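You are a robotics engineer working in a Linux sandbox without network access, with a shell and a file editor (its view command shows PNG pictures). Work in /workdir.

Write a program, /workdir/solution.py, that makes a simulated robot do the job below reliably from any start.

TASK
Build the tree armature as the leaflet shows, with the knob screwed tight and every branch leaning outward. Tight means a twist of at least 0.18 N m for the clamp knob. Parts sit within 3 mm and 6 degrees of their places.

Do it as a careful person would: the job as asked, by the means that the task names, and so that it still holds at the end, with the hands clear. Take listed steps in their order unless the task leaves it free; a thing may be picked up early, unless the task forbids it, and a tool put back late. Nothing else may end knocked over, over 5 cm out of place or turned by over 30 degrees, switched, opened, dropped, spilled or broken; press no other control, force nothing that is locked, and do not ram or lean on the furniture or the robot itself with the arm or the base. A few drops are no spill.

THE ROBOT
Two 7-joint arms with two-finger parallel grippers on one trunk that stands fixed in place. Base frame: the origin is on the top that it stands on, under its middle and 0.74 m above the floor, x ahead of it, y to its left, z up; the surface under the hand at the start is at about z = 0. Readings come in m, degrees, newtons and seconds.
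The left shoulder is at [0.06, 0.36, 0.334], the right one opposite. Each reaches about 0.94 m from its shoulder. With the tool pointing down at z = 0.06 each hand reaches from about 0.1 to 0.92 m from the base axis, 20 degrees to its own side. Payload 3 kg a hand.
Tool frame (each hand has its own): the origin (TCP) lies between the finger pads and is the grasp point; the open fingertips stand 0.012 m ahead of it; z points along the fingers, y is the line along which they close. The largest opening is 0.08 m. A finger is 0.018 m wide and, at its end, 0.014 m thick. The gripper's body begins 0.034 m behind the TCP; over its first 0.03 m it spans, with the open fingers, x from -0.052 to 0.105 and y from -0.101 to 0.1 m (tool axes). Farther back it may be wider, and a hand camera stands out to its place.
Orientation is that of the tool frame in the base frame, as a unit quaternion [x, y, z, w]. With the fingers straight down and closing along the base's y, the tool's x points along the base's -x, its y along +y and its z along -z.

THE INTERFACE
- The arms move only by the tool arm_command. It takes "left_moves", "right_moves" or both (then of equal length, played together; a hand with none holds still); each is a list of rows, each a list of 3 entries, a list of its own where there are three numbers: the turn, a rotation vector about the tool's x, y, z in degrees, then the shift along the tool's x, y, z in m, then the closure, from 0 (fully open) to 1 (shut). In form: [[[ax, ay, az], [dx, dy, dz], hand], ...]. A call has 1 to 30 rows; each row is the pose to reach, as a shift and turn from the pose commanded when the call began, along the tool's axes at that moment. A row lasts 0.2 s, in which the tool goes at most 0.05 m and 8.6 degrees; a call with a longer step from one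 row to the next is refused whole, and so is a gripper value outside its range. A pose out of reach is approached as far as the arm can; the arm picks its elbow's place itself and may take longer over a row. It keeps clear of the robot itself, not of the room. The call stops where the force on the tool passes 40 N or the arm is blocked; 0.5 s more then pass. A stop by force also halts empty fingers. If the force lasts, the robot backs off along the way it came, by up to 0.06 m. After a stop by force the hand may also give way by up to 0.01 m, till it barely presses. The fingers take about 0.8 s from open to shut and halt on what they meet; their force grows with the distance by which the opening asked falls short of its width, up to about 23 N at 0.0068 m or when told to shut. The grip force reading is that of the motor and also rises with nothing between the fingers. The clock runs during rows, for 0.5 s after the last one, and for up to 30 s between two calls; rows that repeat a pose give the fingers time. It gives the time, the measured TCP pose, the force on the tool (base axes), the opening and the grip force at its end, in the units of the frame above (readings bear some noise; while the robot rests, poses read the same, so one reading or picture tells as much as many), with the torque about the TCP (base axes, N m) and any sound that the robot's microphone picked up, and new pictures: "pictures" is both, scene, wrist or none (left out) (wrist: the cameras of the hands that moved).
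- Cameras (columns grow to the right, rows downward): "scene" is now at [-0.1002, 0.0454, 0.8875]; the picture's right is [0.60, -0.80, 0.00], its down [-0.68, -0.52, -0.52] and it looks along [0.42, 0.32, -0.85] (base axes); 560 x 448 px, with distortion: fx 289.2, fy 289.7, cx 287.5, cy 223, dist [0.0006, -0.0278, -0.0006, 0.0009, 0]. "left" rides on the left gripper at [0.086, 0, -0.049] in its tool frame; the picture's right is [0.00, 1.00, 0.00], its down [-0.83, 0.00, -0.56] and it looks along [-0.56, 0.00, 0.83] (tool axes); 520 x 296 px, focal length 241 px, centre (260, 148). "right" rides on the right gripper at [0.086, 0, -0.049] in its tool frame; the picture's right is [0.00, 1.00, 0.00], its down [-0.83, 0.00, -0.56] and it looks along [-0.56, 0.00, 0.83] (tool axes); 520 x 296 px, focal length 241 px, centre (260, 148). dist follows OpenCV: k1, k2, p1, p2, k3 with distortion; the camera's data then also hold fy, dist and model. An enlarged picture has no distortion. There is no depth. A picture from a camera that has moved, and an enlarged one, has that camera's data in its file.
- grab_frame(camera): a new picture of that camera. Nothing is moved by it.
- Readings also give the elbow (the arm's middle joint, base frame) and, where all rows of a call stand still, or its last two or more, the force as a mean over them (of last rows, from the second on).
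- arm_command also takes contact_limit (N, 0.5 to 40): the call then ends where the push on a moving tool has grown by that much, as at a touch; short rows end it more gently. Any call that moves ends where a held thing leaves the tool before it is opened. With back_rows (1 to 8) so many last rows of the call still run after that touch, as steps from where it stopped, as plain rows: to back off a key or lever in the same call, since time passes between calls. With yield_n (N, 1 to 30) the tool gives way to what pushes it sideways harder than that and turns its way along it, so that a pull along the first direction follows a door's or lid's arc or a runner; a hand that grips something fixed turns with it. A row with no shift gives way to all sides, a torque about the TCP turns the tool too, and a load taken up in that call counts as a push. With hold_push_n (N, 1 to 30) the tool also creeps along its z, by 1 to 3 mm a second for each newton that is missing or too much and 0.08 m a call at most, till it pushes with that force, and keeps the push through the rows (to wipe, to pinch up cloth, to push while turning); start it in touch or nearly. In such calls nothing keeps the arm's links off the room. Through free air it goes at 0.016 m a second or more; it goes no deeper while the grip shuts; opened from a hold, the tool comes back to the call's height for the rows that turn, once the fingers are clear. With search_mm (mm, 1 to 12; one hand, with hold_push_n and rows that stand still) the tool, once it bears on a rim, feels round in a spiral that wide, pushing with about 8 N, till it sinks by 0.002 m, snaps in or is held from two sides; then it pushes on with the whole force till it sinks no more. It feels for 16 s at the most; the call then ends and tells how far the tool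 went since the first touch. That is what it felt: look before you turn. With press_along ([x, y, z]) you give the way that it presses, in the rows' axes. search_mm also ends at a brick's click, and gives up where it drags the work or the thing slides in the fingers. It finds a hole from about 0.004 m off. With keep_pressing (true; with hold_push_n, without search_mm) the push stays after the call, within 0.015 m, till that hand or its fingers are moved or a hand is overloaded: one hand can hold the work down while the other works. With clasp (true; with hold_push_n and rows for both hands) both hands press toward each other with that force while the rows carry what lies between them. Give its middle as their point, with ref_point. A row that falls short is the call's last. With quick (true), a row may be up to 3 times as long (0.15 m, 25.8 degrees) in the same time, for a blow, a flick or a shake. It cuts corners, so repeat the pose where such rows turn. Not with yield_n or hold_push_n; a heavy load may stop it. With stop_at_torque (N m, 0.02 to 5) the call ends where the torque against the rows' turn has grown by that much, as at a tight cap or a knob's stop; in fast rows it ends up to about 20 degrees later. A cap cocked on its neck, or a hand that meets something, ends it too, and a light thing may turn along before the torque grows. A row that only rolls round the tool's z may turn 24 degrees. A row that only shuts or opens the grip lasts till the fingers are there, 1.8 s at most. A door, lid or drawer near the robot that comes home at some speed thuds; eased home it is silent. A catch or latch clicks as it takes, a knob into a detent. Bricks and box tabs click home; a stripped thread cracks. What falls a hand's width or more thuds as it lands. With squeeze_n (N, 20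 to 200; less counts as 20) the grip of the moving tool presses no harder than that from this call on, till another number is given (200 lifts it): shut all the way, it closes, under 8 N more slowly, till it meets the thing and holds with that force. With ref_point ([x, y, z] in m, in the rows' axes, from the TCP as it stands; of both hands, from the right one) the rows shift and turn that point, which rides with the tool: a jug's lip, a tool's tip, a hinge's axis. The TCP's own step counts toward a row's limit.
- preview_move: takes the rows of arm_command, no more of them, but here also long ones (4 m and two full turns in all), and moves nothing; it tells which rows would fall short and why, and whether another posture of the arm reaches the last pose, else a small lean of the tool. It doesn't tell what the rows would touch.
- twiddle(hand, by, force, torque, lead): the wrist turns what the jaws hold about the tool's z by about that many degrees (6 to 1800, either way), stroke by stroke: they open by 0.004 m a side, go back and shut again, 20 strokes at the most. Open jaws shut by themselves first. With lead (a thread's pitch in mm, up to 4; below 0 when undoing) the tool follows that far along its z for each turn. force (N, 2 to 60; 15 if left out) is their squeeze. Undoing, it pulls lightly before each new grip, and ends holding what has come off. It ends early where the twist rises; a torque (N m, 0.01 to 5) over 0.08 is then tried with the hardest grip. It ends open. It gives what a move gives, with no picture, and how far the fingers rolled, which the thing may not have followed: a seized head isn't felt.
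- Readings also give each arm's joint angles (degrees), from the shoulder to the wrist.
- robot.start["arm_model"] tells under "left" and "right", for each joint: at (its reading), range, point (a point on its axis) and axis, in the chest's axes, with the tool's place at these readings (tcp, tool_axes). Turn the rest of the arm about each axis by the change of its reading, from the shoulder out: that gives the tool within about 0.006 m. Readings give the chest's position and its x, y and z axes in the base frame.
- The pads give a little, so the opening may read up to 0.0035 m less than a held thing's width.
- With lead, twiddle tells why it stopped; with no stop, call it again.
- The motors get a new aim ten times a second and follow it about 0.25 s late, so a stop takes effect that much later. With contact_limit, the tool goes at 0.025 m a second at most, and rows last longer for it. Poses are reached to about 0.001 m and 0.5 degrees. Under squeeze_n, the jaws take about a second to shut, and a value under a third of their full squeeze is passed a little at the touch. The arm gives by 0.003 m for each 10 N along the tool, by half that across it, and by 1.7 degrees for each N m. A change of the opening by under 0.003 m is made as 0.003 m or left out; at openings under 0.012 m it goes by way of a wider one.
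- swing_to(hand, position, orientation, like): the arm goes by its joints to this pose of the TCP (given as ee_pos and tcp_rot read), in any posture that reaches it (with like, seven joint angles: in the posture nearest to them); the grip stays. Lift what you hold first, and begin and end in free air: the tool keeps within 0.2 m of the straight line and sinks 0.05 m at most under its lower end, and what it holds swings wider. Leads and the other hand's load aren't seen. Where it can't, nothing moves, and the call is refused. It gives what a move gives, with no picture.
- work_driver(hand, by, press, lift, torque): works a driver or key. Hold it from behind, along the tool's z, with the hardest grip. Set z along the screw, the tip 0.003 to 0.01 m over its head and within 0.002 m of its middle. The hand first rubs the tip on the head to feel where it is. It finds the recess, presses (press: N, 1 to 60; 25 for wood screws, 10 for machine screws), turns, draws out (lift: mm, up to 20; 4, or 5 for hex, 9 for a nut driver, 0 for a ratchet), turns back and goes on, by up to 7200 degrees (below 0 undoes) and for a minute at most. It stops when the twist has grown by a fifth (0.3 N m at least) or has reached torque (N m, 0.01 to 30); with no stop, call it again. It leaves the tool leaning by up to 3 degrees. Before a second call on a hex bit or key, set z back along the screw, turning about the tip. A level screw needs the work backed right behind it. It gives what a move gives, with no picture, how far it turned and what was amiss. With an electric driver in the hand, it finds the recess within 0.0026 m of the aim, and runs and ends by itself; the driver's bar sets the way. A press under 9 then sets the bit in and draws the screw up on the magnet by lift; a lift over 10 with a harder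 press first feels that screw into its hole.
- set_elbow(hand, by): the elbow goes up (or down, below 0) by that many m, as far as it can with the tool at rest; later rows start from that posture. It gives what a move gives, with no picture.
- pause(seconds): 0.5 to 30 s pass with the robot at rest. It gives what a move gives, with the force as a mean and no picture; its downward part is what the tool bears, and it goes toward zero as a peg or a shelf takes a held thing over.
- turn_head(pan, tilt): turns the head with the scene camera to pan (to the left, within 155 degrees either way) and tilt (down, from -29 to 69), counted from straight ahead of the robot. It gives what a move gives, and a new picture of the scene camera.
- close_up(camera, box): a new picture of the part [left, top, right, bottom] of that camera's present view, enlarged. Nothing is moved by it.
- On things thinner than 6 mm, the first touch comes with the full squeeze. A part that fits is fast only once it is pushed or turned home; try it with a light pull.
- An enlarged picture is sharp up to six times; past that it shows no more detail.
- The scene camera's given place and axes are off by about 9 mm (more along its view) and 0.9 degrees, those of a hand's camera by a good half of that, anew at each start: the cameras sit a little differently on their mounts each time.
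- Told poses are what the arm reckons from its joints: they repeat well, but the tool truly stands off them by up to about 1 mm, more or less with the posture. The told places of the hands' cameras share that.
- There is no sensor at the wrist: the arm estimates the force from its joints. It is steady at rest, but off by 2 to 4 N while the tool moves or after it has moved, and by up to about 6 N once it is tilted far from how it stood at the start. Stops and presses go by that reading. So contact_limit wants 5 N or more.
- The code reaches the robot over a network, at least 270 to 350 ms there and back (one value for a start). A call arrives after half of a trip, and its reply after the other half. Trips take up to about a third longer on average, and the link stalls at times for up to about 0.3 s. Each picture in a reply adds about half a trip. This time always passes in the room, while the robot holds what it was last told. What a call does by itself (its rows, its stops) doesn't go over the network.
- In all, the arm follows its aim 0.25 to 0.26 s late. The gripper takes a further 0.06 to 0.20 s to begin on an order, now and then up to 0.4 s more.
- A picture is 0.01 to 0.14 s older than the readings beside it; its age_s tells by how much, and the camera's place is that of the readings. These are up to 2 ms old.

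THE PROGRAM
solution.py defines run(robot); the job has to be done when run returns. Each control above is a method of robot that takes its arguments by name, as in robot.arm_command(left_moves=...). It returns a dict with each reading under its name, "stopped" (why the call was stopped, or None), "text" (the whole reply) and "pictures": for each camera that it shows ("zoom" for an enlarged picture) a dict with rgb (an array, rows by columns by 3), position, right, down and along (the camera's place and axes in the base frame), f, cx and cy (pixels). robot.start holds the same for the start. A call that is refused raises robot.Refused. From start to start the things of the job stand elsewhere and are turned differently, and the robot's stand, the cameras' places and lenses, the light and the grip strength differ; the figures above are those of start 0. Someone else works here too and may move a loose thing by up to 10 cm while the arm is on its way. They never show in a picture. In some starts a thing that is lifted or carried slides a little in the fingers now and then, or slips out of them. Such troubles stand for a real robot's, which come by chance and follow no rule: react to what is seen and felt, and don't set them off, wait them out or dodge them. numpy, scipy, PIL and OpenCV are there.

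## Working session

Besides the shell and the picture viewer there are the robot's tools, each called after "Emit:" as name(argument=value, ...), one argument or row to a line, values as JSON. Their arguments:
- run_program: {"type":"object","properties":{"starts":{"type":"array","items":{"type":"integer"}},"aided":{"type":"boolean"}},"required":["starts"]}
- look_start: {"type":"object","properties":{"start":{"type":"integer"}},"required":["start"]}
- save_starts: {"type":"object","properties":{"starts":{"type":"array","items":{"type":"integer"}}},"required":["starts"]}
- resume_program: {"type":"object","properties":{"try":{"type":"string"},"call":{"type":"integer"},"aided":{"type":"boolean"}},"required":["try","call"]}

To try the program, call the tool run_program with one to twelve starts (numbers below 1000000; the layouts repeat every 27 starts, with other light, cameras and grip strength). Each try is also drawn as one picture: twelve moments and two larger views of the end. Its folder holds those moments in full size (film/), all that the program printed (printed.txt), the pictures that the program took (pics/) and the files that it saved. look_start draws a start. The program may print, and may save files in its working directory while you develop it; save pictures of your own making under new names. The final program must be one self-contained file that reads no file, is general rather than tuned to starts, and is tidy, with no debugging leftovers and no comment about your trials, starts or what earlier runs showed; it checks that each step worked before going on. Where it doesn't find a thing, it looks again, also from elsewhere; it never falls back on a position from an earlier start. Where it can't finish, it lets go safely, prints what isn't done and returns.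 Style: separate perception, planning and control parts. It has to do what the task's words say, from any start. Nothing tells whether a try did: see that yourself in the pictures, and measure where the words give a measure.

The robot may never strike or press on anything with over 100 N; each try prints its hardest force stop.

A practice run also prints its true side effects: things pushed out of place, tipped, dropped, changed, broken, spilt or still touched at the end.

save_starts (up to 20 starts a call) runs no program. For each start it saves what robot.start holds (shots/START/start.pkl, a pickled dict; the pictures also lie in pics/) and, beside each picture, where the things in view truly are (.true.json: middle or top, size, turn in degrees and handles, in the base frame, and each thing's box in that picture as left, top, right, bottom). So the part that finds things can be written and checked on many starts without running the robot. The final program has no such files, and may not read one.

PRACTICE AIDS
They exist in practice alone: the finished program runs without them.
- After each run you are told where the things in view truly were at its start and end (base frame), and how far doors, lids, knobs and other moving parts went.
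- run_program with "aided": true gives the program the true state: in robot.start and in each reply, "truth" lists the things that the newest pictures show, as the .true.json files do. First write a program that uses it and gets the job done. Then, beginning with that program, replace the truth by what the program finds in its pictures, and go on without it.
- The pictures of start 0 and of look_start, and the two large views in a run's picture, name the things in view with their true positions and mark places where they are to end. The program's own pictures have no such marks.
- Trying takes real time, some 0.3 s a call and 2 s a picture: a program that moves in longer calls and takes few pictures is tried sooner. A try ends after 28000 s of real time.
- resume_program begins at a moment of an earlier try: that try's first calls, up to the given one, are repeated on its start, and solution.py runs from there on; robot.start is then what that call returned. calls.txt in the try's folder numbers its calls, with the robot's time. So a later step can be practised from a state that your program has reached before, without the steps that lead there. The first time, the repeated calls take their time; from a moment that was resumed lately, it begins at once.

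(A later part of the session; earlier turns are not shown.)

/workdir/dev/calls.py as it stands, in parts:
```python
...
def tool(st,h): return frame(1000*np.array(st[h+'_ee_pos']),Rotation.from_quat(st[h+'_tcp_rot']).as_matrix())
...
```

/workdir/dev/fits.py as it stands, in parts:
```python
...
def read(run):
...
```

```bash
cd /workdir; cat src/e_control.py src/f_job.py
```

```text
# ------------------------------------------------------------------- control

class Trouble(Exception):
    """Something didn't go as planned."""


class Blocked(Trouble):
    """An arm has met something, or the end of its reach."""


class Link:
    """The connection to the robot, with its latest readings. A refusal is told like a stop."""

    REFUSED = 'the call was refused'

    def __init__(self, robot):
        self.robot, self.reading = robot, robot.start

    def call(self, control, **arguments):
        try:
            reply = getattr(self.robot, control)(**arguments)
        except self.robot.Refused:
            reply = dict(self.robot.pause(seconds=0.5), stopped=self.REFUSED)
        if 'left_ee_pos' in reply:
            self.reading = reply
        return reply


class Hand:
    """One arm with its gripper and camera. `aim` is the pose that it was last told to reach."""

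    def __init__(self, link, side):
        self.link, self.side = link, side
        self.kinematics = Kinematics(link.reading, side)
        self.camera = Camera(link.reading['pictures'][side], self.pose)
        self.aim, self.asked_opening = self.pose, 80
        self.load, self.load_width = None, 0

    @property
    def pose(self):
        position, rotation = (self.link.reading[self.side + name] for name in ('_ee_pos', '_tcp_rot'))
        return frame(1000 * np.array(position), Rotation.from_quat(rotation).as_matrix())

    @property
    def opening(self):
        return 1000 * self.link.reading[self.side + '_grip_width']

    @property
    def posture(self):
        return np.array(self.link.reading[self.side + '_joint angles'])

    @property
    def hang(self):
        """How far the load hangs below the fingers."""
        return self.pose[2, 3] - self.load.corners[:, 2].min() if self.load else 0

    def is_near(self, pose, reach=60, angle=35):
        away = difference(self.pose, pose)
        return np.linalg.norm(away[:3]) < reach and np.linalg.norm(away[3:]) < angle

    def order(self, control, goal, **arguments):
        """Calls a control that is to end at a goal, and gives the reason if it was stopped."""
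        stopped = self.link.call(control, **arguments).get('stopped')
        self.aim = goal if not stopped and self.is_near(goal, 3.5, 2) else self.pose
        if self.load and self.opening < self.load_width - 4:
            part, self.load = self.load, None
            part.lose()
            raise Trouble(f'the {part.name} has slipped out of the {self.side} hand')
        return stopped

    def rows(self, path):
        steps = [difference(self.aim, pose) for pose in path]
        rows = [[step[3:].tolist(), (step[:3] / 1000).tolist(), 1 - self.asked_opening / 80] for step in steps]
        return {self.side + '_moves': rows}

    def can_follow(self, path):
        return 'fall short' not in self.link.call('preview_move', **self.rows(path))['text']

    def play(self, path, **options):
        return self.order('arm_command', path[-1], **self.rows(path), **options)

    def line(self, goal, stride):
        move = difference(self.aim, goal)
        count = int(max(np.linalg.norm(move[:3]) / stride, np.linalg.norm(move[3:]) / 7)) + 1
        return [self.aim @ nudge(move * share) for share in np.linspace(0, 1, min(count, 28) + 1)[1:]]

    def glide(self, goal, reach=5, angle=3):
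        """Goes straight through free air, and comes to rest near the goal."""
        stopped = self.play(self.line(goal, 35) + [goal] * 2)
        if stopped or not self.is_near(goal, reach, angle):
            raise Blocked(f'the {self.side} hand did not get through: {stopped or "out of reach"}')

    def feel(self, goal, force=8):
        """Goes slowly, till it is there or meets something."""
        return self.play(self.line(goal, 5) + [goal], contact_limit=force)

    def swing(self, goal, posture):
        """Goes by the joints, and tells whether it could. With the elbow up, the tool keeps its height."""
        if abs(self.posture[2]) > 30:
            self.order('set_elbow', self.aim, hand=self.side, by=0.3)
        stopped = self.order('swing_to', goal, hand=self.side, position=(goal[:3, 3] / 1000).tolist(),
                             orientation=Rotation.from_matrix(goal[:3, :3]).as_quat().tolist(), like=posture.tolist())
        if stopped not in (None, Link.REFUSED):
            raise Blocked(f'the {self.side} arm did not get through: {stopped}')
        return not stopped

    def set_jaws(self, opening):
        self.asked_opening = float(min(opening, 80))
        self.play([self.aim] * 3)

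    def grasp(self, part, width):
        """Shuts the jaws. They hold the part if they have met something of its width."""
        self.set_jaws(0)
        if abs(self.opening + 1 - width) > 3.5:
            raise Trouble(f'the grip missed the {part.name}')
        part.missed_at, part.likely = [], [part.pose]
        part.hand_to(self)
        self.load, self.load_width = part, self.opening

    def release(self, carrier, seat):
        """Leaves the load in a seat, and draws the fingers back and up."""
        part, self.load = self.load, None
        part.carrier, part.local = carrier, seat
        self.set_jaws(Grip(self.pose, self.opening + 1).opening)
        if lean(self.aim) < 145:
            self.glide(self.aim @ shift(z=-20))
        self.glide(raised(self.aim, HOVER))

    def back_off(self):
        """Frees empty fingers of whatever they have shut on, and rises from among the things."""
        if not self.load and self.asked_opening == 0:
            self.set_jaws(self.opening + 15)
        if self.pose[2, 3] < TRAVEL_HEIGHT - 50:
            self.glide(raised(self.pose, HOVER), HOVER, 30)

    def screw(self, degrees, lead, torque):
        """Turns what is between the jaws clockwise, and tells whether it reached the torque."""
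        stopped = self.order('twiddle', self.aim, hand=self.side, by=degrees, lead=lead, torque=torque)
        self.aim, self.asked_opening = self.pose, self.opening
        return 'torque asked' in (stopped or '')

    def look(self, points=None):
        """Takes a picture without distortion, enlarged round the points if any are given."""
        reply = self.link.call('close_up', camera=self.side, box=self.camera.box(self.pose, points))
        if 'zoom' not in reply.get('pictures', ()):
            raise Trouble(f'the {self.side} camera gave no picture')
        return View(reply['pictures']['zoom'], self.camera, self.pose, self.opening)


# ----------------------------------------------------------------------- job

STATIONS = [('right', 370, 40, -90), ('right', 370, 40, 180), ('right', 370, 40, 0),
            ('left', 400, 430, 90), ('left', 400, 430, 180), ('left', 400, 430, -90), ('left', 400, 430, 0)]
MORE_STATIONS = [('left', 330, 600, 90), ('left', 330, 600, 0), ('left', 450, 250, 180), ('left', 450, 250, 0),
                 ('right', 300, 100, 0), ('right', 300, -60, 180), ('right', 450, -60, 180)]
SIDES = (0, 180, 90, 270)
TRIES = 7
AIMING_OFFSETS = [(0, 0), (0, 0), (1.2, 0), (-1.2, 0), (0, 1.2), (0, -1.2), (2.4, 0), (-2.4, 0), (0, 2.4), (0, -2.4)]
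THREAD_LEAD, KNOB_TORQUE, KNOB_HOME = 1.25, 0.3, 142


class Job:
    """Builds the armature step by step, and looks whether each step has worked."""

    def __init__(self, robot):
        link = Link(robot)
        self.hands = {side: Hand(link, side) for side in ('left', 'right')}
        self.scene = Scene()
        self.planner = Planner(self.scene, list(self.hands.values()))
        self.done, self.knob_is_tight = [], False

    # Getting about

    def follow(self, route):
        """Brings a hand to a route's hover, and tells whether the arm could do so and go on."""
        hand = route.hand
        if np.isinf(route.cost):
            return False
        try:
            near = hand.is_near(route.hover)
            if not near:
                hand.glide(self.planner.lookout(hand, hand.pose, hand.posture, hand.hang), 40, 180)
                near = hand.swing(route.lookout, route.posture)
            if near and hand.can_follow([route.hover, route.goal, route.hover, route.lookout]):
                hand.glide(route.hover)
                return True
        except Blocked:
            self.planner.failed.append(route)
            raise
        self.planner.failed.append(route)
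        return False

    def travel(self, route):
        """Follows a route with the other hand out of the way."""
        for hand, parking in self.planner.parking.items():
            if hand is not route.hand and not hand.is_near(parking.goal, 10, 10) and not self.follow(parking):
                raise Trouble(f'the {hand.side} hand does not get out of the way')
        return self.follow(route)

    def attempt(self, action, *arguments):
        """Repeats an action after a trouble, a few times at most."""
        for number in range(1, TRIES + 1):
            try:
                for hand in self.hands.values() if number > 1 else ():
                    hand.back_off()
                return action(*arguments)
            except Trouble as trouble:
                if number == TRIES:
                    raise
                print(f'Trying again: {trouble}')

    # Looking

    def stations(self, places):
        for side, x, y, yaw in places:
            yield self.planner.station(self.hands[side], pointing_down(x, y, 320, yaw))

    def survey(self):
        views = [route.hand.look() for route in self.stations(STATIONS) if self.travel(route)]
        self.scene.calibrate(views)
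        self.search(views, MORE_STATIONS)
        self.planner.fence_in()

    def search(self, views=(), places=STATIONS + MORE_STATIONS):
        """Looks round where a thing was missed, then from one place after another, till none is missing."""
        views, missing = list(views), self.scene.missing
        nearby = (self.planner.overlooking(thing.missed_at[0][:3, 3], yaw)
                  for thing in missing() if thing.missed_at for yaw in SIDES)
        for route in itertools.chain(nearby, self.stations(places)) if missing() else ():
            if self.travel(route):
                views.append(route.hand.look())
                self.scene.find(views, 0.7 if len(views) < 4 else 0.6)
            if not missing():
                return
        self.scene.find(views, 0.45)
        if self.scene.leaflet in missing():
            self.scene.things.remove(self.scene.leaflet)
        if missing():
            raise Trouble('not found: ' + ', '.join(thing.name for thing in missing()))

    def sight(self, hand, thing, focus=None):
        """Finds a thing exactly, from the one on the table upwards. Tells whether it was seen."""
        scene, root = self.scene, thing.root
        view = hand.look(root.corners)
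        if scene.shows(view, root) and not scene.verify(view, root):
            root.lose()
            return False
        if thing is root:
            return True
        view = hand.look(thing.corners if focus is None else focus)
        if thing is not scene.post and thing.rides_on(scene.post):
            scene.verify(view, scene.post)
        return scene.verify(view, thing)

    def sight_load(self, hand):
        """Measures how the part sits in the fingers."""
        if not self.scene.refit(hand.look(hand.load.corners), hand.load, HELD_SLACK, hand.pose):
            print(f'The {hand.load.name} is not seen clearly in the fingers')

    # Handling parts

    def reach(self, part, onward, tilts=TILTS):
        """Brings a hand down round a part, after a close look at it."""
        seen = False
        for _ in range(8):
            self.search()
            route = self.planner.picking(part, onward, tilts)
            if route is None:
                self.make_room(part)
            elif seen and route.hand.is_near(route.hover, 15):
                break
            seen = route is not None and self.travel(route)
            if seen:
                route.hand.set_jaws(route.grip.opening)
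                if not self.sight(route.hand, part) and part not in self.done_parts():
                    part.lose()
                seen = part.pose is not None
        else:
            raise Trouble(f'the {part.name} is not seen clearly')
        hand = route.hand
        if hand.asked_opening != route.grip.opening:
            hand.set_jaws(route.grip.opening)
        hand.glide(route.hover)
        hand.feel(route.goal)
        if not hand.is_near(route.goal, 2.5, 2):
            self.planner.failed.append(route)
            raise Trouble(f'the fingers did not get round the {part.name}')
        return route

    def done_parts(self):
        return [step.part for step in self.done]

    def make_room(self, part):
        step = self.planner.clearing(part)
        if step is None:
            raise Trouble(f'the {part.name} is out of reach')
        self.set_down(step)

    def fetch(self, step):
        """Lifts a step's part, unless it is held already, and brings it over a seat."""
        part = step.part
        if part.carrier not in self.hands.values():
            self.empty_hands()
            route = self.reach(part, self.planner.carrying(step))
            route.hand.grasp(part, route.grip.width)
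            part.likely += step.landings()
            route.hand.glide(route.hover)
        self.search()
        hand = part.carrier
        for _ in range(4):
            seat, route = self.planner.placing(hand, Grip(inverse(part.local), hand.opening), step)
            if self.travel(route):
                return hand, seat
        raise Trouble(f'there is no way for the {part.name} to its place')

    def set_down(self, step):
        hand, seat = self.fetch(step)
        hand.glide(step.pose(seat, 35) @ inverse(step.part.local))
        hand.feel(step.pose(seat, -2) @ inverse(step.part.local))
        hand.release(None, seat)

    def empty_hands(self):
        """Puts down what a hand still holds: on a free place, or back where it was taken."""
        for hand in self.hands.values():
            if hand.load in self.scene.small_parts:
                self.set_down(self.planner.setting_down(hand.load))
            elif hand.load:
                self.set_down(Step(hand.load, TABLE, hand.load.likely[:1], 0, HOVER))

    def insert(self, hand, step, seat, offset):
        """Lowers the held part onto its seat, and tells whether it went on."""
        def tool(height):
            return step.pose(seat, height) @ shift(*offset) @ inverse(step.part.local)

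        hand.glide(tool(step.entry + 6))
        hand.feel(tool(step.release or -2))
        height = difference(step.pose(seat, 0), step.part.pose)[2]
        if height < step.release + 2.5:
            return True
        hand.glide(raised(hand.pose, step.hover - height))
        return False

    # The steps

    def place_board(self):
        """Drags the board to where both hands can work over it."""
        board = self.scene.board
        self.empty_hands()
        for _ in range(8):
            self.search()
            drag = self.planner.dragging()
            if drag is None:
                return
            lane, offset, in_the_way = drag
            if in_the_way:
                self.set_down(self.planner.setting_down(in_the_way[0], lane))
                continue
            start = board.pose
            route = self.reach(board, lambda hand, grip: self.planner.pushing(hand, grip, offset))
            hand = route.hand
            hand.grasp(board, route.grip.width)
            if distance(start, board.pose) < 8:
                hand.feel(frame(offset) @ hand.aim, 25)
            hand.release(None, board.pose)
            self.sight(hand, board)

    def mount(self, step):
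        """Puts a step's part in its seat, and makes sure that it is there."""
        part = step.part
        for offset in AIMING_OFFSETS:
            self.search()
            if part.carrier not in self.hands.values() and step.is_done():
                part.hand_to(step.carrier)
                return
            hand, seat = self.fetch(step)
            mouth = [(x, y, z) for x, y in rectangle(50, 50) for z in (-30, 5)]
            self.sight(hand, step.carrier, apply(step.pose(seat, step.entry), mouth))
            if step.carrier.pose is not None:
                self.sight_load(hand)
                if self.insert(hand, step, seat, offset):
                    hand.release(step.carrier, seat)
                    if not (self.sight(hand, part) and step.is_done()):
                        part.lose()
        raise Trouble(f'the {part.name} does not go on')

    def tighten(self):
        """Screws the knob down till the twist rises, and looks whether it is home."""
        knob = self.scene.knob
        hand = self.reach(knob, lambda hand, grip: 0, tilts=(0,)).hand
        height = hand.pose[2, 3]
        stiff = any(hand.screw(600, THREAD_LEAD, KNOB_TORQUE) for _ in range(10))
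        knob.local = shift(z=KNOB_HOME if stiff else max(KNOB_HOME, knob.local[2, 3] + hand.pose[2, 3] - height))
        hand.glide(raised(hand.pose, HOVER))
        self.sight(hand, knob)
        if not stiff or knob.local[2, 3] > KNOB_HOME + 3:
            raise Trouble('the knob is not tight')
        self.knob_is_tight = True

    def inspect(self):
        """Looks at the branches from all sides, and puts back any that is not in its place."""
        scene = self.scene
        doubtful = [step for step in self.done if step.carrier in (scene.lower_hub, scene.upper_hub)]
        for yaw in SIDES:
            self.search()
            route = self.planner.overlooking(scene.board.middle, yaw)
            if doubtful and self.travel(route) and self.sight(route.hand, scene.post):
                view = route.hand.look(np.vstack([step.part.corners for step in doubtful]))
                doubtful = [step for step in doubtful if not (scene.verify(view, step.part) and step.is_done())]
        for step in doubtful:
            self.done.remove(step)
            step.part.lose()
            self.attempt(self.mount, step)
            self.done.append(step)

    def build(self):
        self.attempt(self.survey)
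        self.attempt(self.place_board)
        for step in assembly_steps(self.scene):
            self.attempt(self.mount, step)
            self.done.append(step)
            if step.part is self.scene.knob:
                self.attempt(self.tighten)
        self.attempt(self.inspect)

    def withdraw(self):
        """Lets go of everything, and takes both hands clear."""
        self.scene.things = self.scene.known()
        self.empty_hands()
        for hand, parking in self.planner.parking.items():
            hand.back_off()
            self.follow(parking)

    def left_to_do(self):
        scene = self.scene
        parts = [scene.post, *scene.small_parts, *scene.long_branches, *scene.short_branches]
        tasks = [f'fit the {part.name}' for part in parts if part not in self.done_parts()]
        return tasks + ['tighten the knob'] * (not self.knob_is_tight)


def run(robot):
    job = Job(robot)
    for phase in (job.build, lambda: job.attempt(job.withdraw)):
        try:
            phase()
        except Trouble as trouble:
            print(f'Giving up: {trouble}')
    print('Not done: ' + ', '.join(job.left_to_do()) if job.left_to_do() else 'The armature is built.')
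```

```bash
cd /workdir; cat dev/logwrap.py dev/plans.py dev/fits.py dev/calls.py dev/mosaic.py dev/logs.py; ls runs | tail -40; nproc; free -g
```

```text
# ---- development wrapper (not part of the final program)
import pickle as _pickle, traceback as _tb, time as _time
np.set_printoptions(precision=1, suppress=True, linewidth=200)
class _Log:
    def __init__(s, robot):
        s._r = robot; s.start = robot.start; s.Refused = robot.Refused; s._f = open('log.pkl', 'wb'); s._t = open('trace.txt', 'w'); s.n = -1; s.clock = 0; s._w('start', {}, robot.start)
    def say(s, *a): print('%d %.0fs' % (s.n, s.clock), *a, file=s._t, flush=True)
    def _w(s, name, kw, r):
        if name != 'fit': s.n += 1
        if isinstance(r, dict):
            s.clock = r.get('clock', s.clock)
            r = dict(r); r['pictures'] = {k: dict(p, rgb=cv2.imencode('.png', p['rgb'], [cv2.IMWRITE_PNG_COMPRESSION, 1])[1]) for k, p in (r.get('pictures') or {}).items()}
        _pickle.dump((name, kw, r), s._f); s._f.flush()
    def __getattr__(s, name):
        def call(**kw):
            try: r = getattr(s._r, name)(**kw)
            except s.Refused as e:
                s._w(name, kw, str(e)); s.say('REFUSED', name, e); raise
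            s._w(name, kw, r)
            if r.get('stopped') and not kw.get('contact_limit'): s.say('STOPPED', name, r['stopped'][:150])
            if name == 'set_elbow': s.say('  elbow', np.array(r[kw['hand'] + '_joint angles']))
            if 'fall short' in r['text']: s.say('  preview', r['text'][:200])
            for line in r['text'].split('\n'):
                if any(w in line for w in ('thud', 'click', 'crack', 'sound')): s.say('SOUND', line[:120])
            return r
        return call
def _hook(cls, name, after):
    f = getattr(cls, name)
    def g(*a, **k):
        try: r = f(*a, **k)
        except Trouble as e:
            if not getattr(e, 'told', 0): _L.say('TROUBLE', name, e); e.told = 1
            raise
        after(r, *a, **k); return r
    setattr(cls, name, g)
def _state(h): r = h.link.reading; return 'at %s F %s w %.1f' % (h.pose[:3, 3], np.array(r[h.side + '_contact_force']), h.opening)
def _install():
    fit0 = fit; last = []
    def fit1(*a, **k): m = fit0(*a, **k); last.append(m); return m
    globals()['fit'] = fit1
    refit0 = Scene.refit
    def refit1(s, view, thing, slack, pivot=None, whole=False):
        before = thing.pose; snap = [t.pose for t in s.things]; last.clear()
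        ok = refit0(s, view, thing, slack, pivot, whole); m = max(last, key=lambda m: m.support); p = before if pivot is None else pivot
        _L._w('fit', dict(n=view.n, mount=view.camera.mount, white=view.camera.white, tool=view.tool, opening=view.opening, poses=snap, thing=s.things.index(thing), slack=slack, pivot=pivot, whole=whole,
                          members=[i for i, t in enumerate(s.things) if (t.rides_on(thing) if whole else t is thing)], result=m.pose, support=m.support, held=isinstance(thing.carrier, Hand)), None)
        _L.say('  fit', 'held' if isinstance(thing.carrier, Hand) else '', thing.name, '%.2f/%d' % (m.support, m.count), difference(p, m.pose @ inverse(before) @ p), 'at', m.pose[:3, 3], '' if ok else 'FAILED'); return ok
    Scene.refit = refit1
    def looked(v, h, *a, **k): v.n = _L.n; v.opening = h.opening
    _hook(Hand, 'look', looked)
    _hook(Hand, 'glide', lambda r, h, g, *a, **k: np.abs(difference(h.pose, g)).max() > 0.6 and _L.say('  glide err', difference(g, h.pose)))
    _hook(Hand, 'feel', lambda r, h, g, *a, **k: _L.say('  feel err', difference(g, h.pose), _state(h), (r or '')[:60]))
    _hook(Hand, 'swing', lambda r, h, g, q: np.abs(q - h.link.reading[h.side + '_joint angles']).max() > 12 and _L.say('  swing', q, h.link.reading[h.side + '_joint angles']))
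    _hook(Hand, 'screw', lambda r, h, *a, **k: _L.say('  screw', r, _state(h), h.link.reading['stopped']))
    _hook(Job, 'reach', lambda r, j, p, *a, **k: _L.say('REACH', p.name, r.hand.side, 'tilt %.0f yaw %.0f cost %.1f' % (180 - lean(r.goal), heading(r.goal), r.cost), np.array(r.hand.link.reading[r.hand.side + '_joint angles'])))
    _hook(Hand, 'grasp', lambda r, h, *a: _L.say('  grip', _state(h), h.link.reading[h.side + '_gripper_force']))
    _hook(Job, 'insert', lambda r, j, h, st, seat, *a: _L.say('INSERT', st.part.name, r, a, 'tilt %.0f' % (180 - lean(h.pose)), difference(st.pose(seat, st.release), st.part.pose)))
    _hook(Hand, 'order', lambda *a, **k: None)
    _hook(Job, 'search', lambda r, j, *a, **k: None)
    _hook(Job, 'tighten', lambda r, j: _L.say('TIGHT', j.scene.knob.local[:3, 3]))
    _hook(Job, 'make_room', lambda r, j, p: _L.say('MADE ROOM', p.name))
    _hook(Job, 'follow', lambda r, j, ro: r or _L.say('NOWAY', ro.hand.side, ro.cost, ro.goal is not None and ro.goal[:3, 3]))
    _hook(Job, 'mount', lambda r, j, st: _L.say('MOUNTED', st.part.name, 'wall %.0f' % (_time.time() - _T0)))
    _hook(Scene, 'find', lambda r, s, v, *a: v and _L.say('FIND', [(t.name[:9], t.pose[:2, 3].round()) for t in dict.fromkeys(x[1] for x in r) if t.pose is not None], 'missing', [t.name for t in s.missing()]))
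    recover0 = Scene.recover
    def recover1(s, views, part, least):
        snap = [t.pose for t in s.things]; last.clear(); t0 = _time.time(); recover0(s, views, part, least)
        _L._w('fit', dict(n=-1, recover=_L.n, views=[(v.n, v.camera.mount, v.camera.white, v.tool, v.opening) for v in views], poses=snap, thing=s.things.index(part), likely=part.likely, missed=part.missed_at, result=part.pose, least=least), None)
        top = sorted(last[1::2], key=lambda m: -m.support)[:4]
        _L.say('RECOVER', part.name, len(views), part.pose is not None and '%s lean %.0f' % (part.middle, lean(part.pose)), ['%.2f/%d %s' % (m.support, m.count, apply(m.pose, part.shape.middle).round()) for m in top], '%.0fs' % (_time.time() - t0))
    Scene.recover = recover1
    def drop(h, when):
        key = (h.load.name, when) if h.load else None
        if key in _DROPS:
            _DROPS.remove(key); _L.say('INJECTED DROP', key, h.load.middle)
            for c in (1 - min(h.opening + 25, 80) / 80, 1): h.link.call('arm_command', **{h.side + '_moves': [[[0, 0, 0], [0, 0, 0], c]] * 3})
            h.play([h.aim])
    swing0, load0 = Hand.swing, Job.sight_load
    def swing1(h, *a): drop(h, 'high'); r = swing0(h, *a); drop(h, 'arrive'); return r
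    def load1(j, h): drop(h, 'hover'); return load0(j, h)
    Hand.swing, Job.sight_load = swing1, load1
_PLANS = {679: [('long branch', 'high'), ('short branch', 'arrive')], 684: [('post', 'high'), ('long branch', 'hover')], 699: [('spacer', 'high'), ('knob', 'arrive'), ('short branch', 'high')], 663: [('large ring', 'hover'), ('long branch', 'arrive')], 656: [('post', 'arrive'), ('medium ring', 'arrive'), ('short branch', 'hover')], 695: [('four-way hub', 'hover'), ('knob', 'hover'), ('long branch', 'high')], 668: [('two-way hub', 'arrive'), ('spacer', 'hover'), ('long branch', 'arrive')], 696: [('post', 'hover'), ('small ring', 'high'), ('short branch', 'high')], 709: [], 713: [], 671: [], 688: []}
_DROPS = []
_run = run
def run(robot):
    global _L, _T0
    _T0 = _time.time(); _L = _Log(robot); _install()
    _DROPS.extend(_PLANS.get(int(round(abs(sum(robot.start['right_ee_pos']) + 2 * sum(robot.start['left_ee_pos'])) * 200)), [])); _L.say('PLAN', _DROPS)
    try: _run(_L)
    except Exception: _L.say(_tb.format_exc()); print(_tb.format_exc()[-100:])
    print('clock %.0f wall %.0f calls %d' % (_L.clock, _time.time() - _T0, _L.n))
import pickle,glob,sys,re
def key(s):
    f=sorted(glob.glob(f'/workdir/runs/*_start{s}/log.pkl'))
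    st=pickle.load(open(f[-1],'rb'))[2] if f else pickle.load(open(f'/workdir/shots/{s}/start.pkl','rb'))
    return int(round(abs(sum(st['right_ee_pos'])+2*sum(st['left_ee_pos']))*200))
def write(plans):
    d={key(s):[tuple(x.strip().rsplit(' ',1)) for x in p.split(',') if x.strip()] for s,p in plans.items()}
    assert len(d)==len(plans), d
    s=open('/workdir/dev/logwrap.py').read()
    s=re.sub(r'_PLANS = .*', '_PLANS = %r'%d, s, 1)
    open('/workdir/dev/logwrap.py','w').write(s); print(d.keys())
import sys,time,pickle,os; sys.path.insert(0,'/workdir/dev'); sys.path.insert(0,'/workdir/tmp')
import cv2,glob,numpy as np
import k,draw
from k import *
np.set_printoptions(precision=1,suppress=True,linewidth=200)
def read(run):
    run=sorted(glob.glob(f'/workdir/runs/{run}'))[0]; C=[]; F=[]
    with open(run+'/log.pkl','rb') as f:
        while True:
            try: n,kw,r=pickle.load(f)
            except (EOFError,pickle.UnpicklingError): break
            if n=='fit': F.append(kw)
            else: C.append((n,kw,r))
    return C,F
class Cam: pass
def view_of(C,f):
    p=dict(C[f['n']][2]['pictures']['zoom']); p['rgb']=cv2.imdecode(p['rgb'],1); c=Cam(); c.mount,c.white=f['mount'],f['white']
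    return View(p,c,f['tool'],f['opening'])
def setup(f):
    sc=Scene()
    for t,p in zip(sc.things,f['poses']): t.carrier=None; t.local=p
    t=sc.things[f['thing']]; mem=[sc.things[i] for i in f['members']]; shape=Shape()
    for m in mem: shape.join(m.shape,inverse(t.pose)@m.pose)
    return sc,t,shape,sc.known(*mem)
NAMES=[t.name for t in Scene().things]
def show(C,f,pose=None,s=1.3,txt=''):
    v=view_of(C,f); sc,t,shape,others=setup(f); im=draw.base(v,s); draw.dots(im,k,v,shape,f['result'] if pose is None else pose,others,s)
    cv2.putText(im,f"{f['n']} {t.name} {f['support']:.2f} {txt}",(4,16),0,0.55,(255,0,0),2); return im
def truth_of(C,n,name):
    return [t for t in C[n][2].get('truth') or [] if name.split()[0] in t['name'] and name.split()[-1] in t['name']]
if __name__=='__main__':
    ims=[]
    for a in sys.argv[1:]:
        run,*ns=a.split(':'); C,F=read(run)
        for n in ns:
            n,_,nm=n.partition('/'); ims+=[show(C,f) for f in F if f['n']==int(n) and nm in NAMES[f['thing']]][-1:]
    draw.grid(ims,2)
from fits import *
def tool(st,h): return frame(1000*np.array(st[h+'_ee_pos']),Rotation.from_quat(st[h+'_tcp_rot']).as_matrix())
def ps(p): return '%s yaw %.0f tilt %.0f'%(p[:3,3].round(),heading(p),180-lean(p))
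if __name__=='__main__':
  for a in sys.argv[1:]:
    run,*ns=a.split(':'); C,F=read(run); print(run)
    for n in [m for n in ns for m in range(int(n.split('-')[0]),int(n.split('-')[-1])+1)]:
        name,kw,r=C[n]; h=kw.get('hand') or ('left' if 'left_moves' in kw else 'right')
        if name in('close_up','preview_move'): continue
        st=[c[2] for c in C[:n] if isinstance(c[2],dict) and 'left_ee_pos' in c[2]][-1]
        if isinstance(r,str): print(n,name,r); continue
        print(n,name[:5],h[0],ps(tool(r,h)),np.array(r[h+'_joint angles']).round(),'like %s'%np.array(kw['like']).round() if 'like' in kw else '',*[l[:200] for l in r['text'].split('\n') if not l.startswith(('left_','right_','chest','head','clock','stops','left joints','right joints'))])
from fits import *
def tool(st,h): return frame(1000*np.array(st[h+'_ee_pos']),Rotation.from_quat(st[h+'_tcp_rot']).as_matrix())
def pic(p): p=dict(p); p['rgb']=cv2.imdecode(p['rgb'],1); return p
def all_views(C,upto=60):
    st=C[0][2]; cams={h:Camera(pic(st['pictures'][h]),tool(st,h)) for h in('left','right')}; V=[]
    for n,(name,kw,r) in enumerate(C[:upto]):
        if isinstance(r,dict) and 'left_ee_pos' in r: st=r
        if name=='close_up' and kw['camera'] in cams:
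            h=kw['camera']; p=pic(r['pictures']['zoom']); v=View(p,cams[h],tool(st,h),1000*st[h+'_grip_width']); v.rgb=p['rgb']; v.n=n; V.append(v)
    return V
def mosaic(V,cell=5):
    gx,gy=np.meshgrid(np.arange(900,-200,-cell),np.arange(1200,-700,-cell),indexing='ij'); P=np.dstack([gx,gy,0*gx]); tot=0; W=1e-6
    for v in V:
        px=v.project(P).astype(np.float32); L=cv2.remap((np.dstack([v.rgb,np.ones(v.size[::-1])])*v.clear()[...,None]).astype(np.float32),px,None,cv2.INTER_LINEAR)
        w=unit(v.pose[:3,3]-P)[...,2:]**8; tot=tot+L[...,:3]*w; W=W+L[...,3:]*w
    im=(tot/W).astype(np.uint8)
    for y in range(-600,1200,200): cv2.line(im,((1200-y)//cell,0),((1200-y)//cell,8),(255,0,0)); cv2.putText(im,str(y),((1200-y)//cell-12,20),0,0.3,(255,0,0))
    for x in range(0,900,200): cv2.line(im,(0,(900-x)//cell),(8,(900-x)//cell),(255,0,0))
    return im
if __name__=='__main__':
    ims=[]
    for r in sys.argv[1:]:
        C,F=read(r); im=mosaic(all_views(C,45)[:7]); cv2.putText(im,r,(4,215),0,0.5,(255,255,0)); ims.append(im)
    draw.grid(ims,3)
import pickle, cv2, glob, numpy as np
def load(run):
    if not run.startswith('/'): run=sorted(glob.glob(f'/workdir/runs/{run}*'))[0] if not glob.glob(f'/workdir/runs/{run}') else f'/workdir/runs/{run}'
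    out=[]
    with open(run+'/log.pkl','rb') as f:
        while True:
            try: n,kw,r=pickle.load(f)
            except (EOFError,pickle.UnpicklingError): break
            if isinstance(r,dict):
                for p in r['pictures'].values(): p['rgb']=cv2.imdecode(p['rgb'],1)
            out.append((n,kw,r))
    return out
def truth(L,upto=None):
    T={}
    for n,kw,r in L[:upto]:
        if isinstance(r,dict) and r.get('truth'):
            seen={}
            for t in r['truth']: seen.setdefault(t['name'],[]).append(t)
            for k,v in seen.items():
                if len(v)>=len(T.get(k,[])): T[k]=v
    return T
012_start29
012_start31
012_start32
012_start33
012_start34
012_start36
012_start38
012_start39
013_start1
013_start2
013_start7
013_start9
014_start0
014_start1
014_start10
014_start3
014_start5
014_start8
015_start27
016_start27
017_start0
017_start1
017_start2
017_start3
017_start4
017_start6
017_start7
017_start8
018_start0
018_start1
018_start2
018_start3
018_start36
018_start38
018_start39
018_start4
018_start5
018_start6
018_start7
018_start8
2
               total        used        free      shared  buff/cache   available
Mem:               3           0           3           0           0           3
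Swap:              0           0           0
```

```bash
cd /workdir; for r in runs/01[3478]_start*; do python - "$r" <<'E'
import sys,re
r=sys.argv[1]
try: L=open(r+'/trace.txt').read().split('\n')
except Exception: sys.exit()
for i,l in enumerate(L):
    if 'slipped' in l and not any('INJECTED' in x for x in L[max(0,i-4):i]): print(r[5:], '|', L[i-2][:110], '|', L[i-1][:90], '|', l[:100])
E
done
```

```text
017_start1 | 120 227s   grip at [103.6 129.2  19.8] F [ 0.7  0.4 -0.1] w 56.7 41.7 | 125 238s STOPPED arm_command stopped in row 5 (right hand): the held thing left the tool;  | 125 238s TROUBLE check_hold a part has slipped out of the right hand
017_start7 | 242 434s STOPPED swing_to stopped (right hand): the held thing left the tool; the commanded pose is now the me | 242 434s SOUND heard: thud | 242 434s TROUBLE check_hold a part has slipped out of the right hand
017_start7 | 256 455s   grip at [431.8  43.3  17.2] F [2. 0. 1.] w 25.5 27.6 | 257 457s STOPPED arm_command stopped in row 5 (right hand): the held thing left the tool;  | 257 457s TROUBLE check_hold a part has slipped out of the right hand
017_start7 | 277 489s STOPPED arm_command stopped in row 4 (left hand): the held thing left the tool; the commanded pose is | 277 489s SOUND heard: thud | 277 489s TROUBLE check_hold a part has slipped out of the left hand
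018_start1 | 196 368s   grip at [240.7 425.4  27.2] F [ 3.3  1.5 -3.2] w 24.0 42.3 | 197 370s STOPPED arm_command stopped in row 5 (left hand): the held thing left the tool; t | 197 370s TROUBLE order the spacer has slipped out of the left hand
018_start36 | 180 326s   grip at [386.9  91.3  18. ] F [0.3 1.1 1.6] w 36.1 40.8 | 181 328s STOPPED arm_command stopped in row 5 (left hand): the held thing left the tool; t | 181 328s TROUBLE order the four-way hub has slipped out of the left hand
018_start36 | 276 511s   grip at [336.8 396.   25.4] F [-2.  -0.7 -0.2] w 24.0 40.9 | 277 513s STOPPED arm_command stopped in row 4 (right hand): the held thing left the tool;  | 277 513s TROUBLE order the spacer has slipped out of the right hand
018_start4 | 255 452s STOPPED arm_command stopped in row 4 (left hand): the held thing left the tool; the commanded pose is | 255 452s SOUND heard: thud | 255 452s TROUBLE order the two-way hub has slipped out of the left hand
018_start4 | 432 939s   grip at [436.2 610.   54.5] F [-0.6  0.4  0.7] w 9.5 38.8 | 433 940s STOPPED arm_command stopped in row 4 (left hand): the held thing left the tool; t | 433 940s TROUBLE order the long branch has slipped out of the left hand
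018_start7 | 136 265s   feel err [  0.3  -0.4 -19.5  -0.2   0.2   0.1] at [413.5 206.2 168.3] F [-1.2  1.8  3. ] w 16.0 sto | 137 266s STOPPED arm_command stopped in row 3 (left hand): the held thing left the tool; t | 137 266s TROUBLE order the post has slipped out of the left hand
```

```bash
cd /workdir; grep -n "branch" runs/018_start8/trace.txt | grep -v "fit  " | sed -n 1,45p | cut -c1-200
```

```text
156:339 768s REACH long branch left tilt 3 yaw -12 cost 3.7 [-142.   -52.5  113.7  137.1   72.2   48.4   84.6]
162:349 782s   fit held long branch 0.76/54 [ 1.2 -0.   0.4 -0.1 -1.6  0.2] at [410.1 203.3 146.2] 
164:351 788s INSERT long branch True ((0, 0),) tilt 1 [ 0.3  0.6 -0.2 -0.1  0.1  0.2]
168:355 792s MOUNTED long branch wall 1963
173:364 816s REACH long branch left tilt 3 yaw -13 cost 3.9 [  86.7  -29.5 -128.8  144.1  -56.3   30.9 -185.6]
180:374 830s   fit held long branch 0.94/53 [-0.   0.1  1.3 -0.5 -1.5  0.1] at [399.2 285.9 146.5] 
182:376 836s INSERT long branch True ((0, 0),) tilt 3 [-0.5 -0.6 -1.1 -0.2  0.2 -0.1]
186:380 840s MOUNTED long branch wall 2074
190:389 860s REACH long branch left tilt 12 yaw -13 cost 2.0 [-41.8  13.8  18.3 154.4  46.7   4.1  96.3]
195:398 876s   fit held long branch 0.92/42 [ 2.3  0.1  3.2 -0.   3.6 -0.1] at [454.2 251.5 141.7] 
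198:401 883s INSERT long branch False ((0, 0),) tilt 12 [ 1.6 -0.2 47.5 -0.2 -0.1  0.2]
202:406 885s   fit held long branch 0.98/44 [ 0.8  0.2  0.   0.1 -0.7  0.4] at [447.3 251.9 147.3] 
205:409 892s INSERT long branch False ((0, 0),) tilt 12 [-0.  -0.6 46.8 -0.  -0.   0. ]
210:414 893s   fit held long branch 0.98/44 [ 0.5 -0.  -0.1  0.  -0.4  0. ] at [446.8 251.2 146.6] 
213:417 901s INSERT long branch False ((1.2, 0),) tilt 13 [ 1.7 -0.4 47.1  0.1 -0.1 -0.1]
217:422 903s   fit held long branch 0.93/44 [ 0.4 -0.  -0.3  0.  -0.3  0.1] at [446.9 251.5 147. ] 
220:425 909s INSERT long branch False ((-1.2, 0),) tilt 13 [-1.1  0.1 47.2  0.  -0.3 -0.1]
224:430 911s   fit held long branch 0.96/48 [-0.2  0.   0.4  0.1 -2.6 -0.1] at [443.4 250.9 147.1] 
228:433 918s INSERT long branch False ((0, 1.2),) tilt 15 [-0.8  1.3 46.8 -0.1  0.1  0.1]
232:438 920s   fit held long branch 0.98/48 [-0.2  0.  -0.2  0.  -0.5 -0.1] at [445.5 251.  146.9] 
236:441 926s INSERT long branch False ((0, -1.2),) tilt 16 [-1.1 -1.1 47.5 -0.1 -0.2  0.1]
241:446 928s   fit held long branch 0.97/48 [ 0.1 -0.  -0.2  0.1 -0.5  0.2] at [445.9 251.1 147.7] 
243:448 934s INSERT long branch True ((2.4, 0),) tilt 16 [ 3.   0.3  2.4 -0.2  0.4 -0.1]
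247:452 937s MOUNTED long branch wall 2383
251:461 956s REACH long branch left tilt 13 yaw -12 cost 3.2 [ 102.5  -18.4 -143.9  157.7  -54.4    0.5 -181.3]
257:471 973s   fit held long branch 0.98/42 [ 1.2  0.1  1.9  0.  -1.9 -0.1] at [361.7 241.5 146.2] 
259:473 979s INSERT long branch True ((0, 0),) tilt 17 [-0.4 -0.2 -0.8  0.  -0.  -0. ]
264:477 983s MOUNTED long branch wall 2536
269:486 1006s REACH short branch left tilt 3 yaw -13 cost 3.9 [  76.1  -32.9 -112.1  155.7  -71.    34.4 -164.3]
276:496 1021s   fit held short branch 0.98/42 [ 0.3  0.4  0.1 -0.3 -1.  -0.4] at [400.7 271.8 197.1] 
278:498 1026s INSERT short branch True ((0, 0),) tilt 2 [ 0.1 -0.4  0.2 -0.2 -0.1 -0.1]
282:502 1030s MOUNTED short branch wall 2695
289:515 1054s TROUBLE reach the fingers did not get round the short branch
299:533 1088s TROUBLE reach the fingers did not get round the short branch
311:551 1121s TROUBLE reach the fingers did not get round the short branch
323:569 1154s TROUBLE reach the fingers did not get round the short branch
334:587 1188s TROUBLE reach the fingers did not get round the short branch
346:605 1221s TROUBLE reach the fingers did not get round the short branch
358:623 1254s TROUBLE reach the fingers did not get round the short branch
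```

```bash
cd /workdir/dev; cat > tmp1.py <<'E'
from fits import *
from calls import tool
C,F=read('018_start8')
for n in [387,388,389,390,391,395,396,397,398,399,400,401,405,406,447,448,450,451,452]:
    name,kw,r=C[n]
    T=[t for t in (r.get('truth') or []) if 'branch' in t['name'] and 'holder' not in t['name']] if isinstance(r,dict) else []
    print(n,name,len(T), tool(r,'left')[:3,3] if 'left_ee_pos' in r else '')
    if n in (398,): 
        for t in T: print(t)
E
python tmp1.py | cut -c1-700; python fits.py 018_start8:398/long:406/long:374/long:471/long
```

```text
387 close_up 6 
388 arm_command 6 [422.6 557.  145.8]
389 arm_command 6 [421.9 557.1  65.9]
390 arm_command 6 [422.  557.1  66. ]
391 arm_command 6 [422.3 557.7 145.7]
395 arm_command 6 [474.8 253.  209. ]
396 close_up 6 
397 close_up 6 
398 close_up 6 
{'name': 'long branch', 'centre': [0.414, 0.173, 0.15], 'size': [0.067, 0.01, 0.102], 'yaw': -82.0, 'tilt': 3, 'foot_top_z': [0.097, 0.202]}
{'name': 'long branch', 'centre': [0.394, 0.319, 0.15], 'size': [0.067, 0.01, 0.102], 'yaw': 98.0, 'tilt': 3, 'foot_top_z': [0.097, 0.203]}
{'name': 'long branch', 'centre': [0.477, 0.253, 0.192], 'size': [0.067, 0.01, 0.102], 'yaw': 7.0, 'tilt': 4, 'foot_top_z': [0.139, 0.245]}
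{'name': 'long branch', 'centre': [0.414, 0.52, 0.055], 'size': [0.067, 0.01, 0.102], 'yaw': -12.0, 'tilt': 3, 'foot_top_z': [0.002, 0.108]}
{'name': 'short branch', 'centre': [0.389, 0.487, 0.043], 'size': [0.034, 0.01, 0.077], 'yaw': -12.0, 'tilt': 3, 'foot_top_z': [0.004, 0.082]}
{'name': 'short branch', 'centre': [0.381, 0.449, 0.043], 'size': [0.034, 0.01, 0.077], 'yaw': -12.0, 'tilt': 3, 'foot_top_z': [0.004, 0.082]}
399 arm_command 6 [472.1 255.4 188.5]
400 arm_command 6 [473.6 255.4 168.2]
401 arm_command 6 [473.2 255.6 213.1]
405 close_up 6 
406 close_up 6 
447 arm_command 6 [473.4 254.3 187.7]
448 arm_command 6 [474.8 254.4 166.5]
450 arm_command 6 [474.5 254.6 246.6]
451 close_up 6 
452 close_up 6 
```

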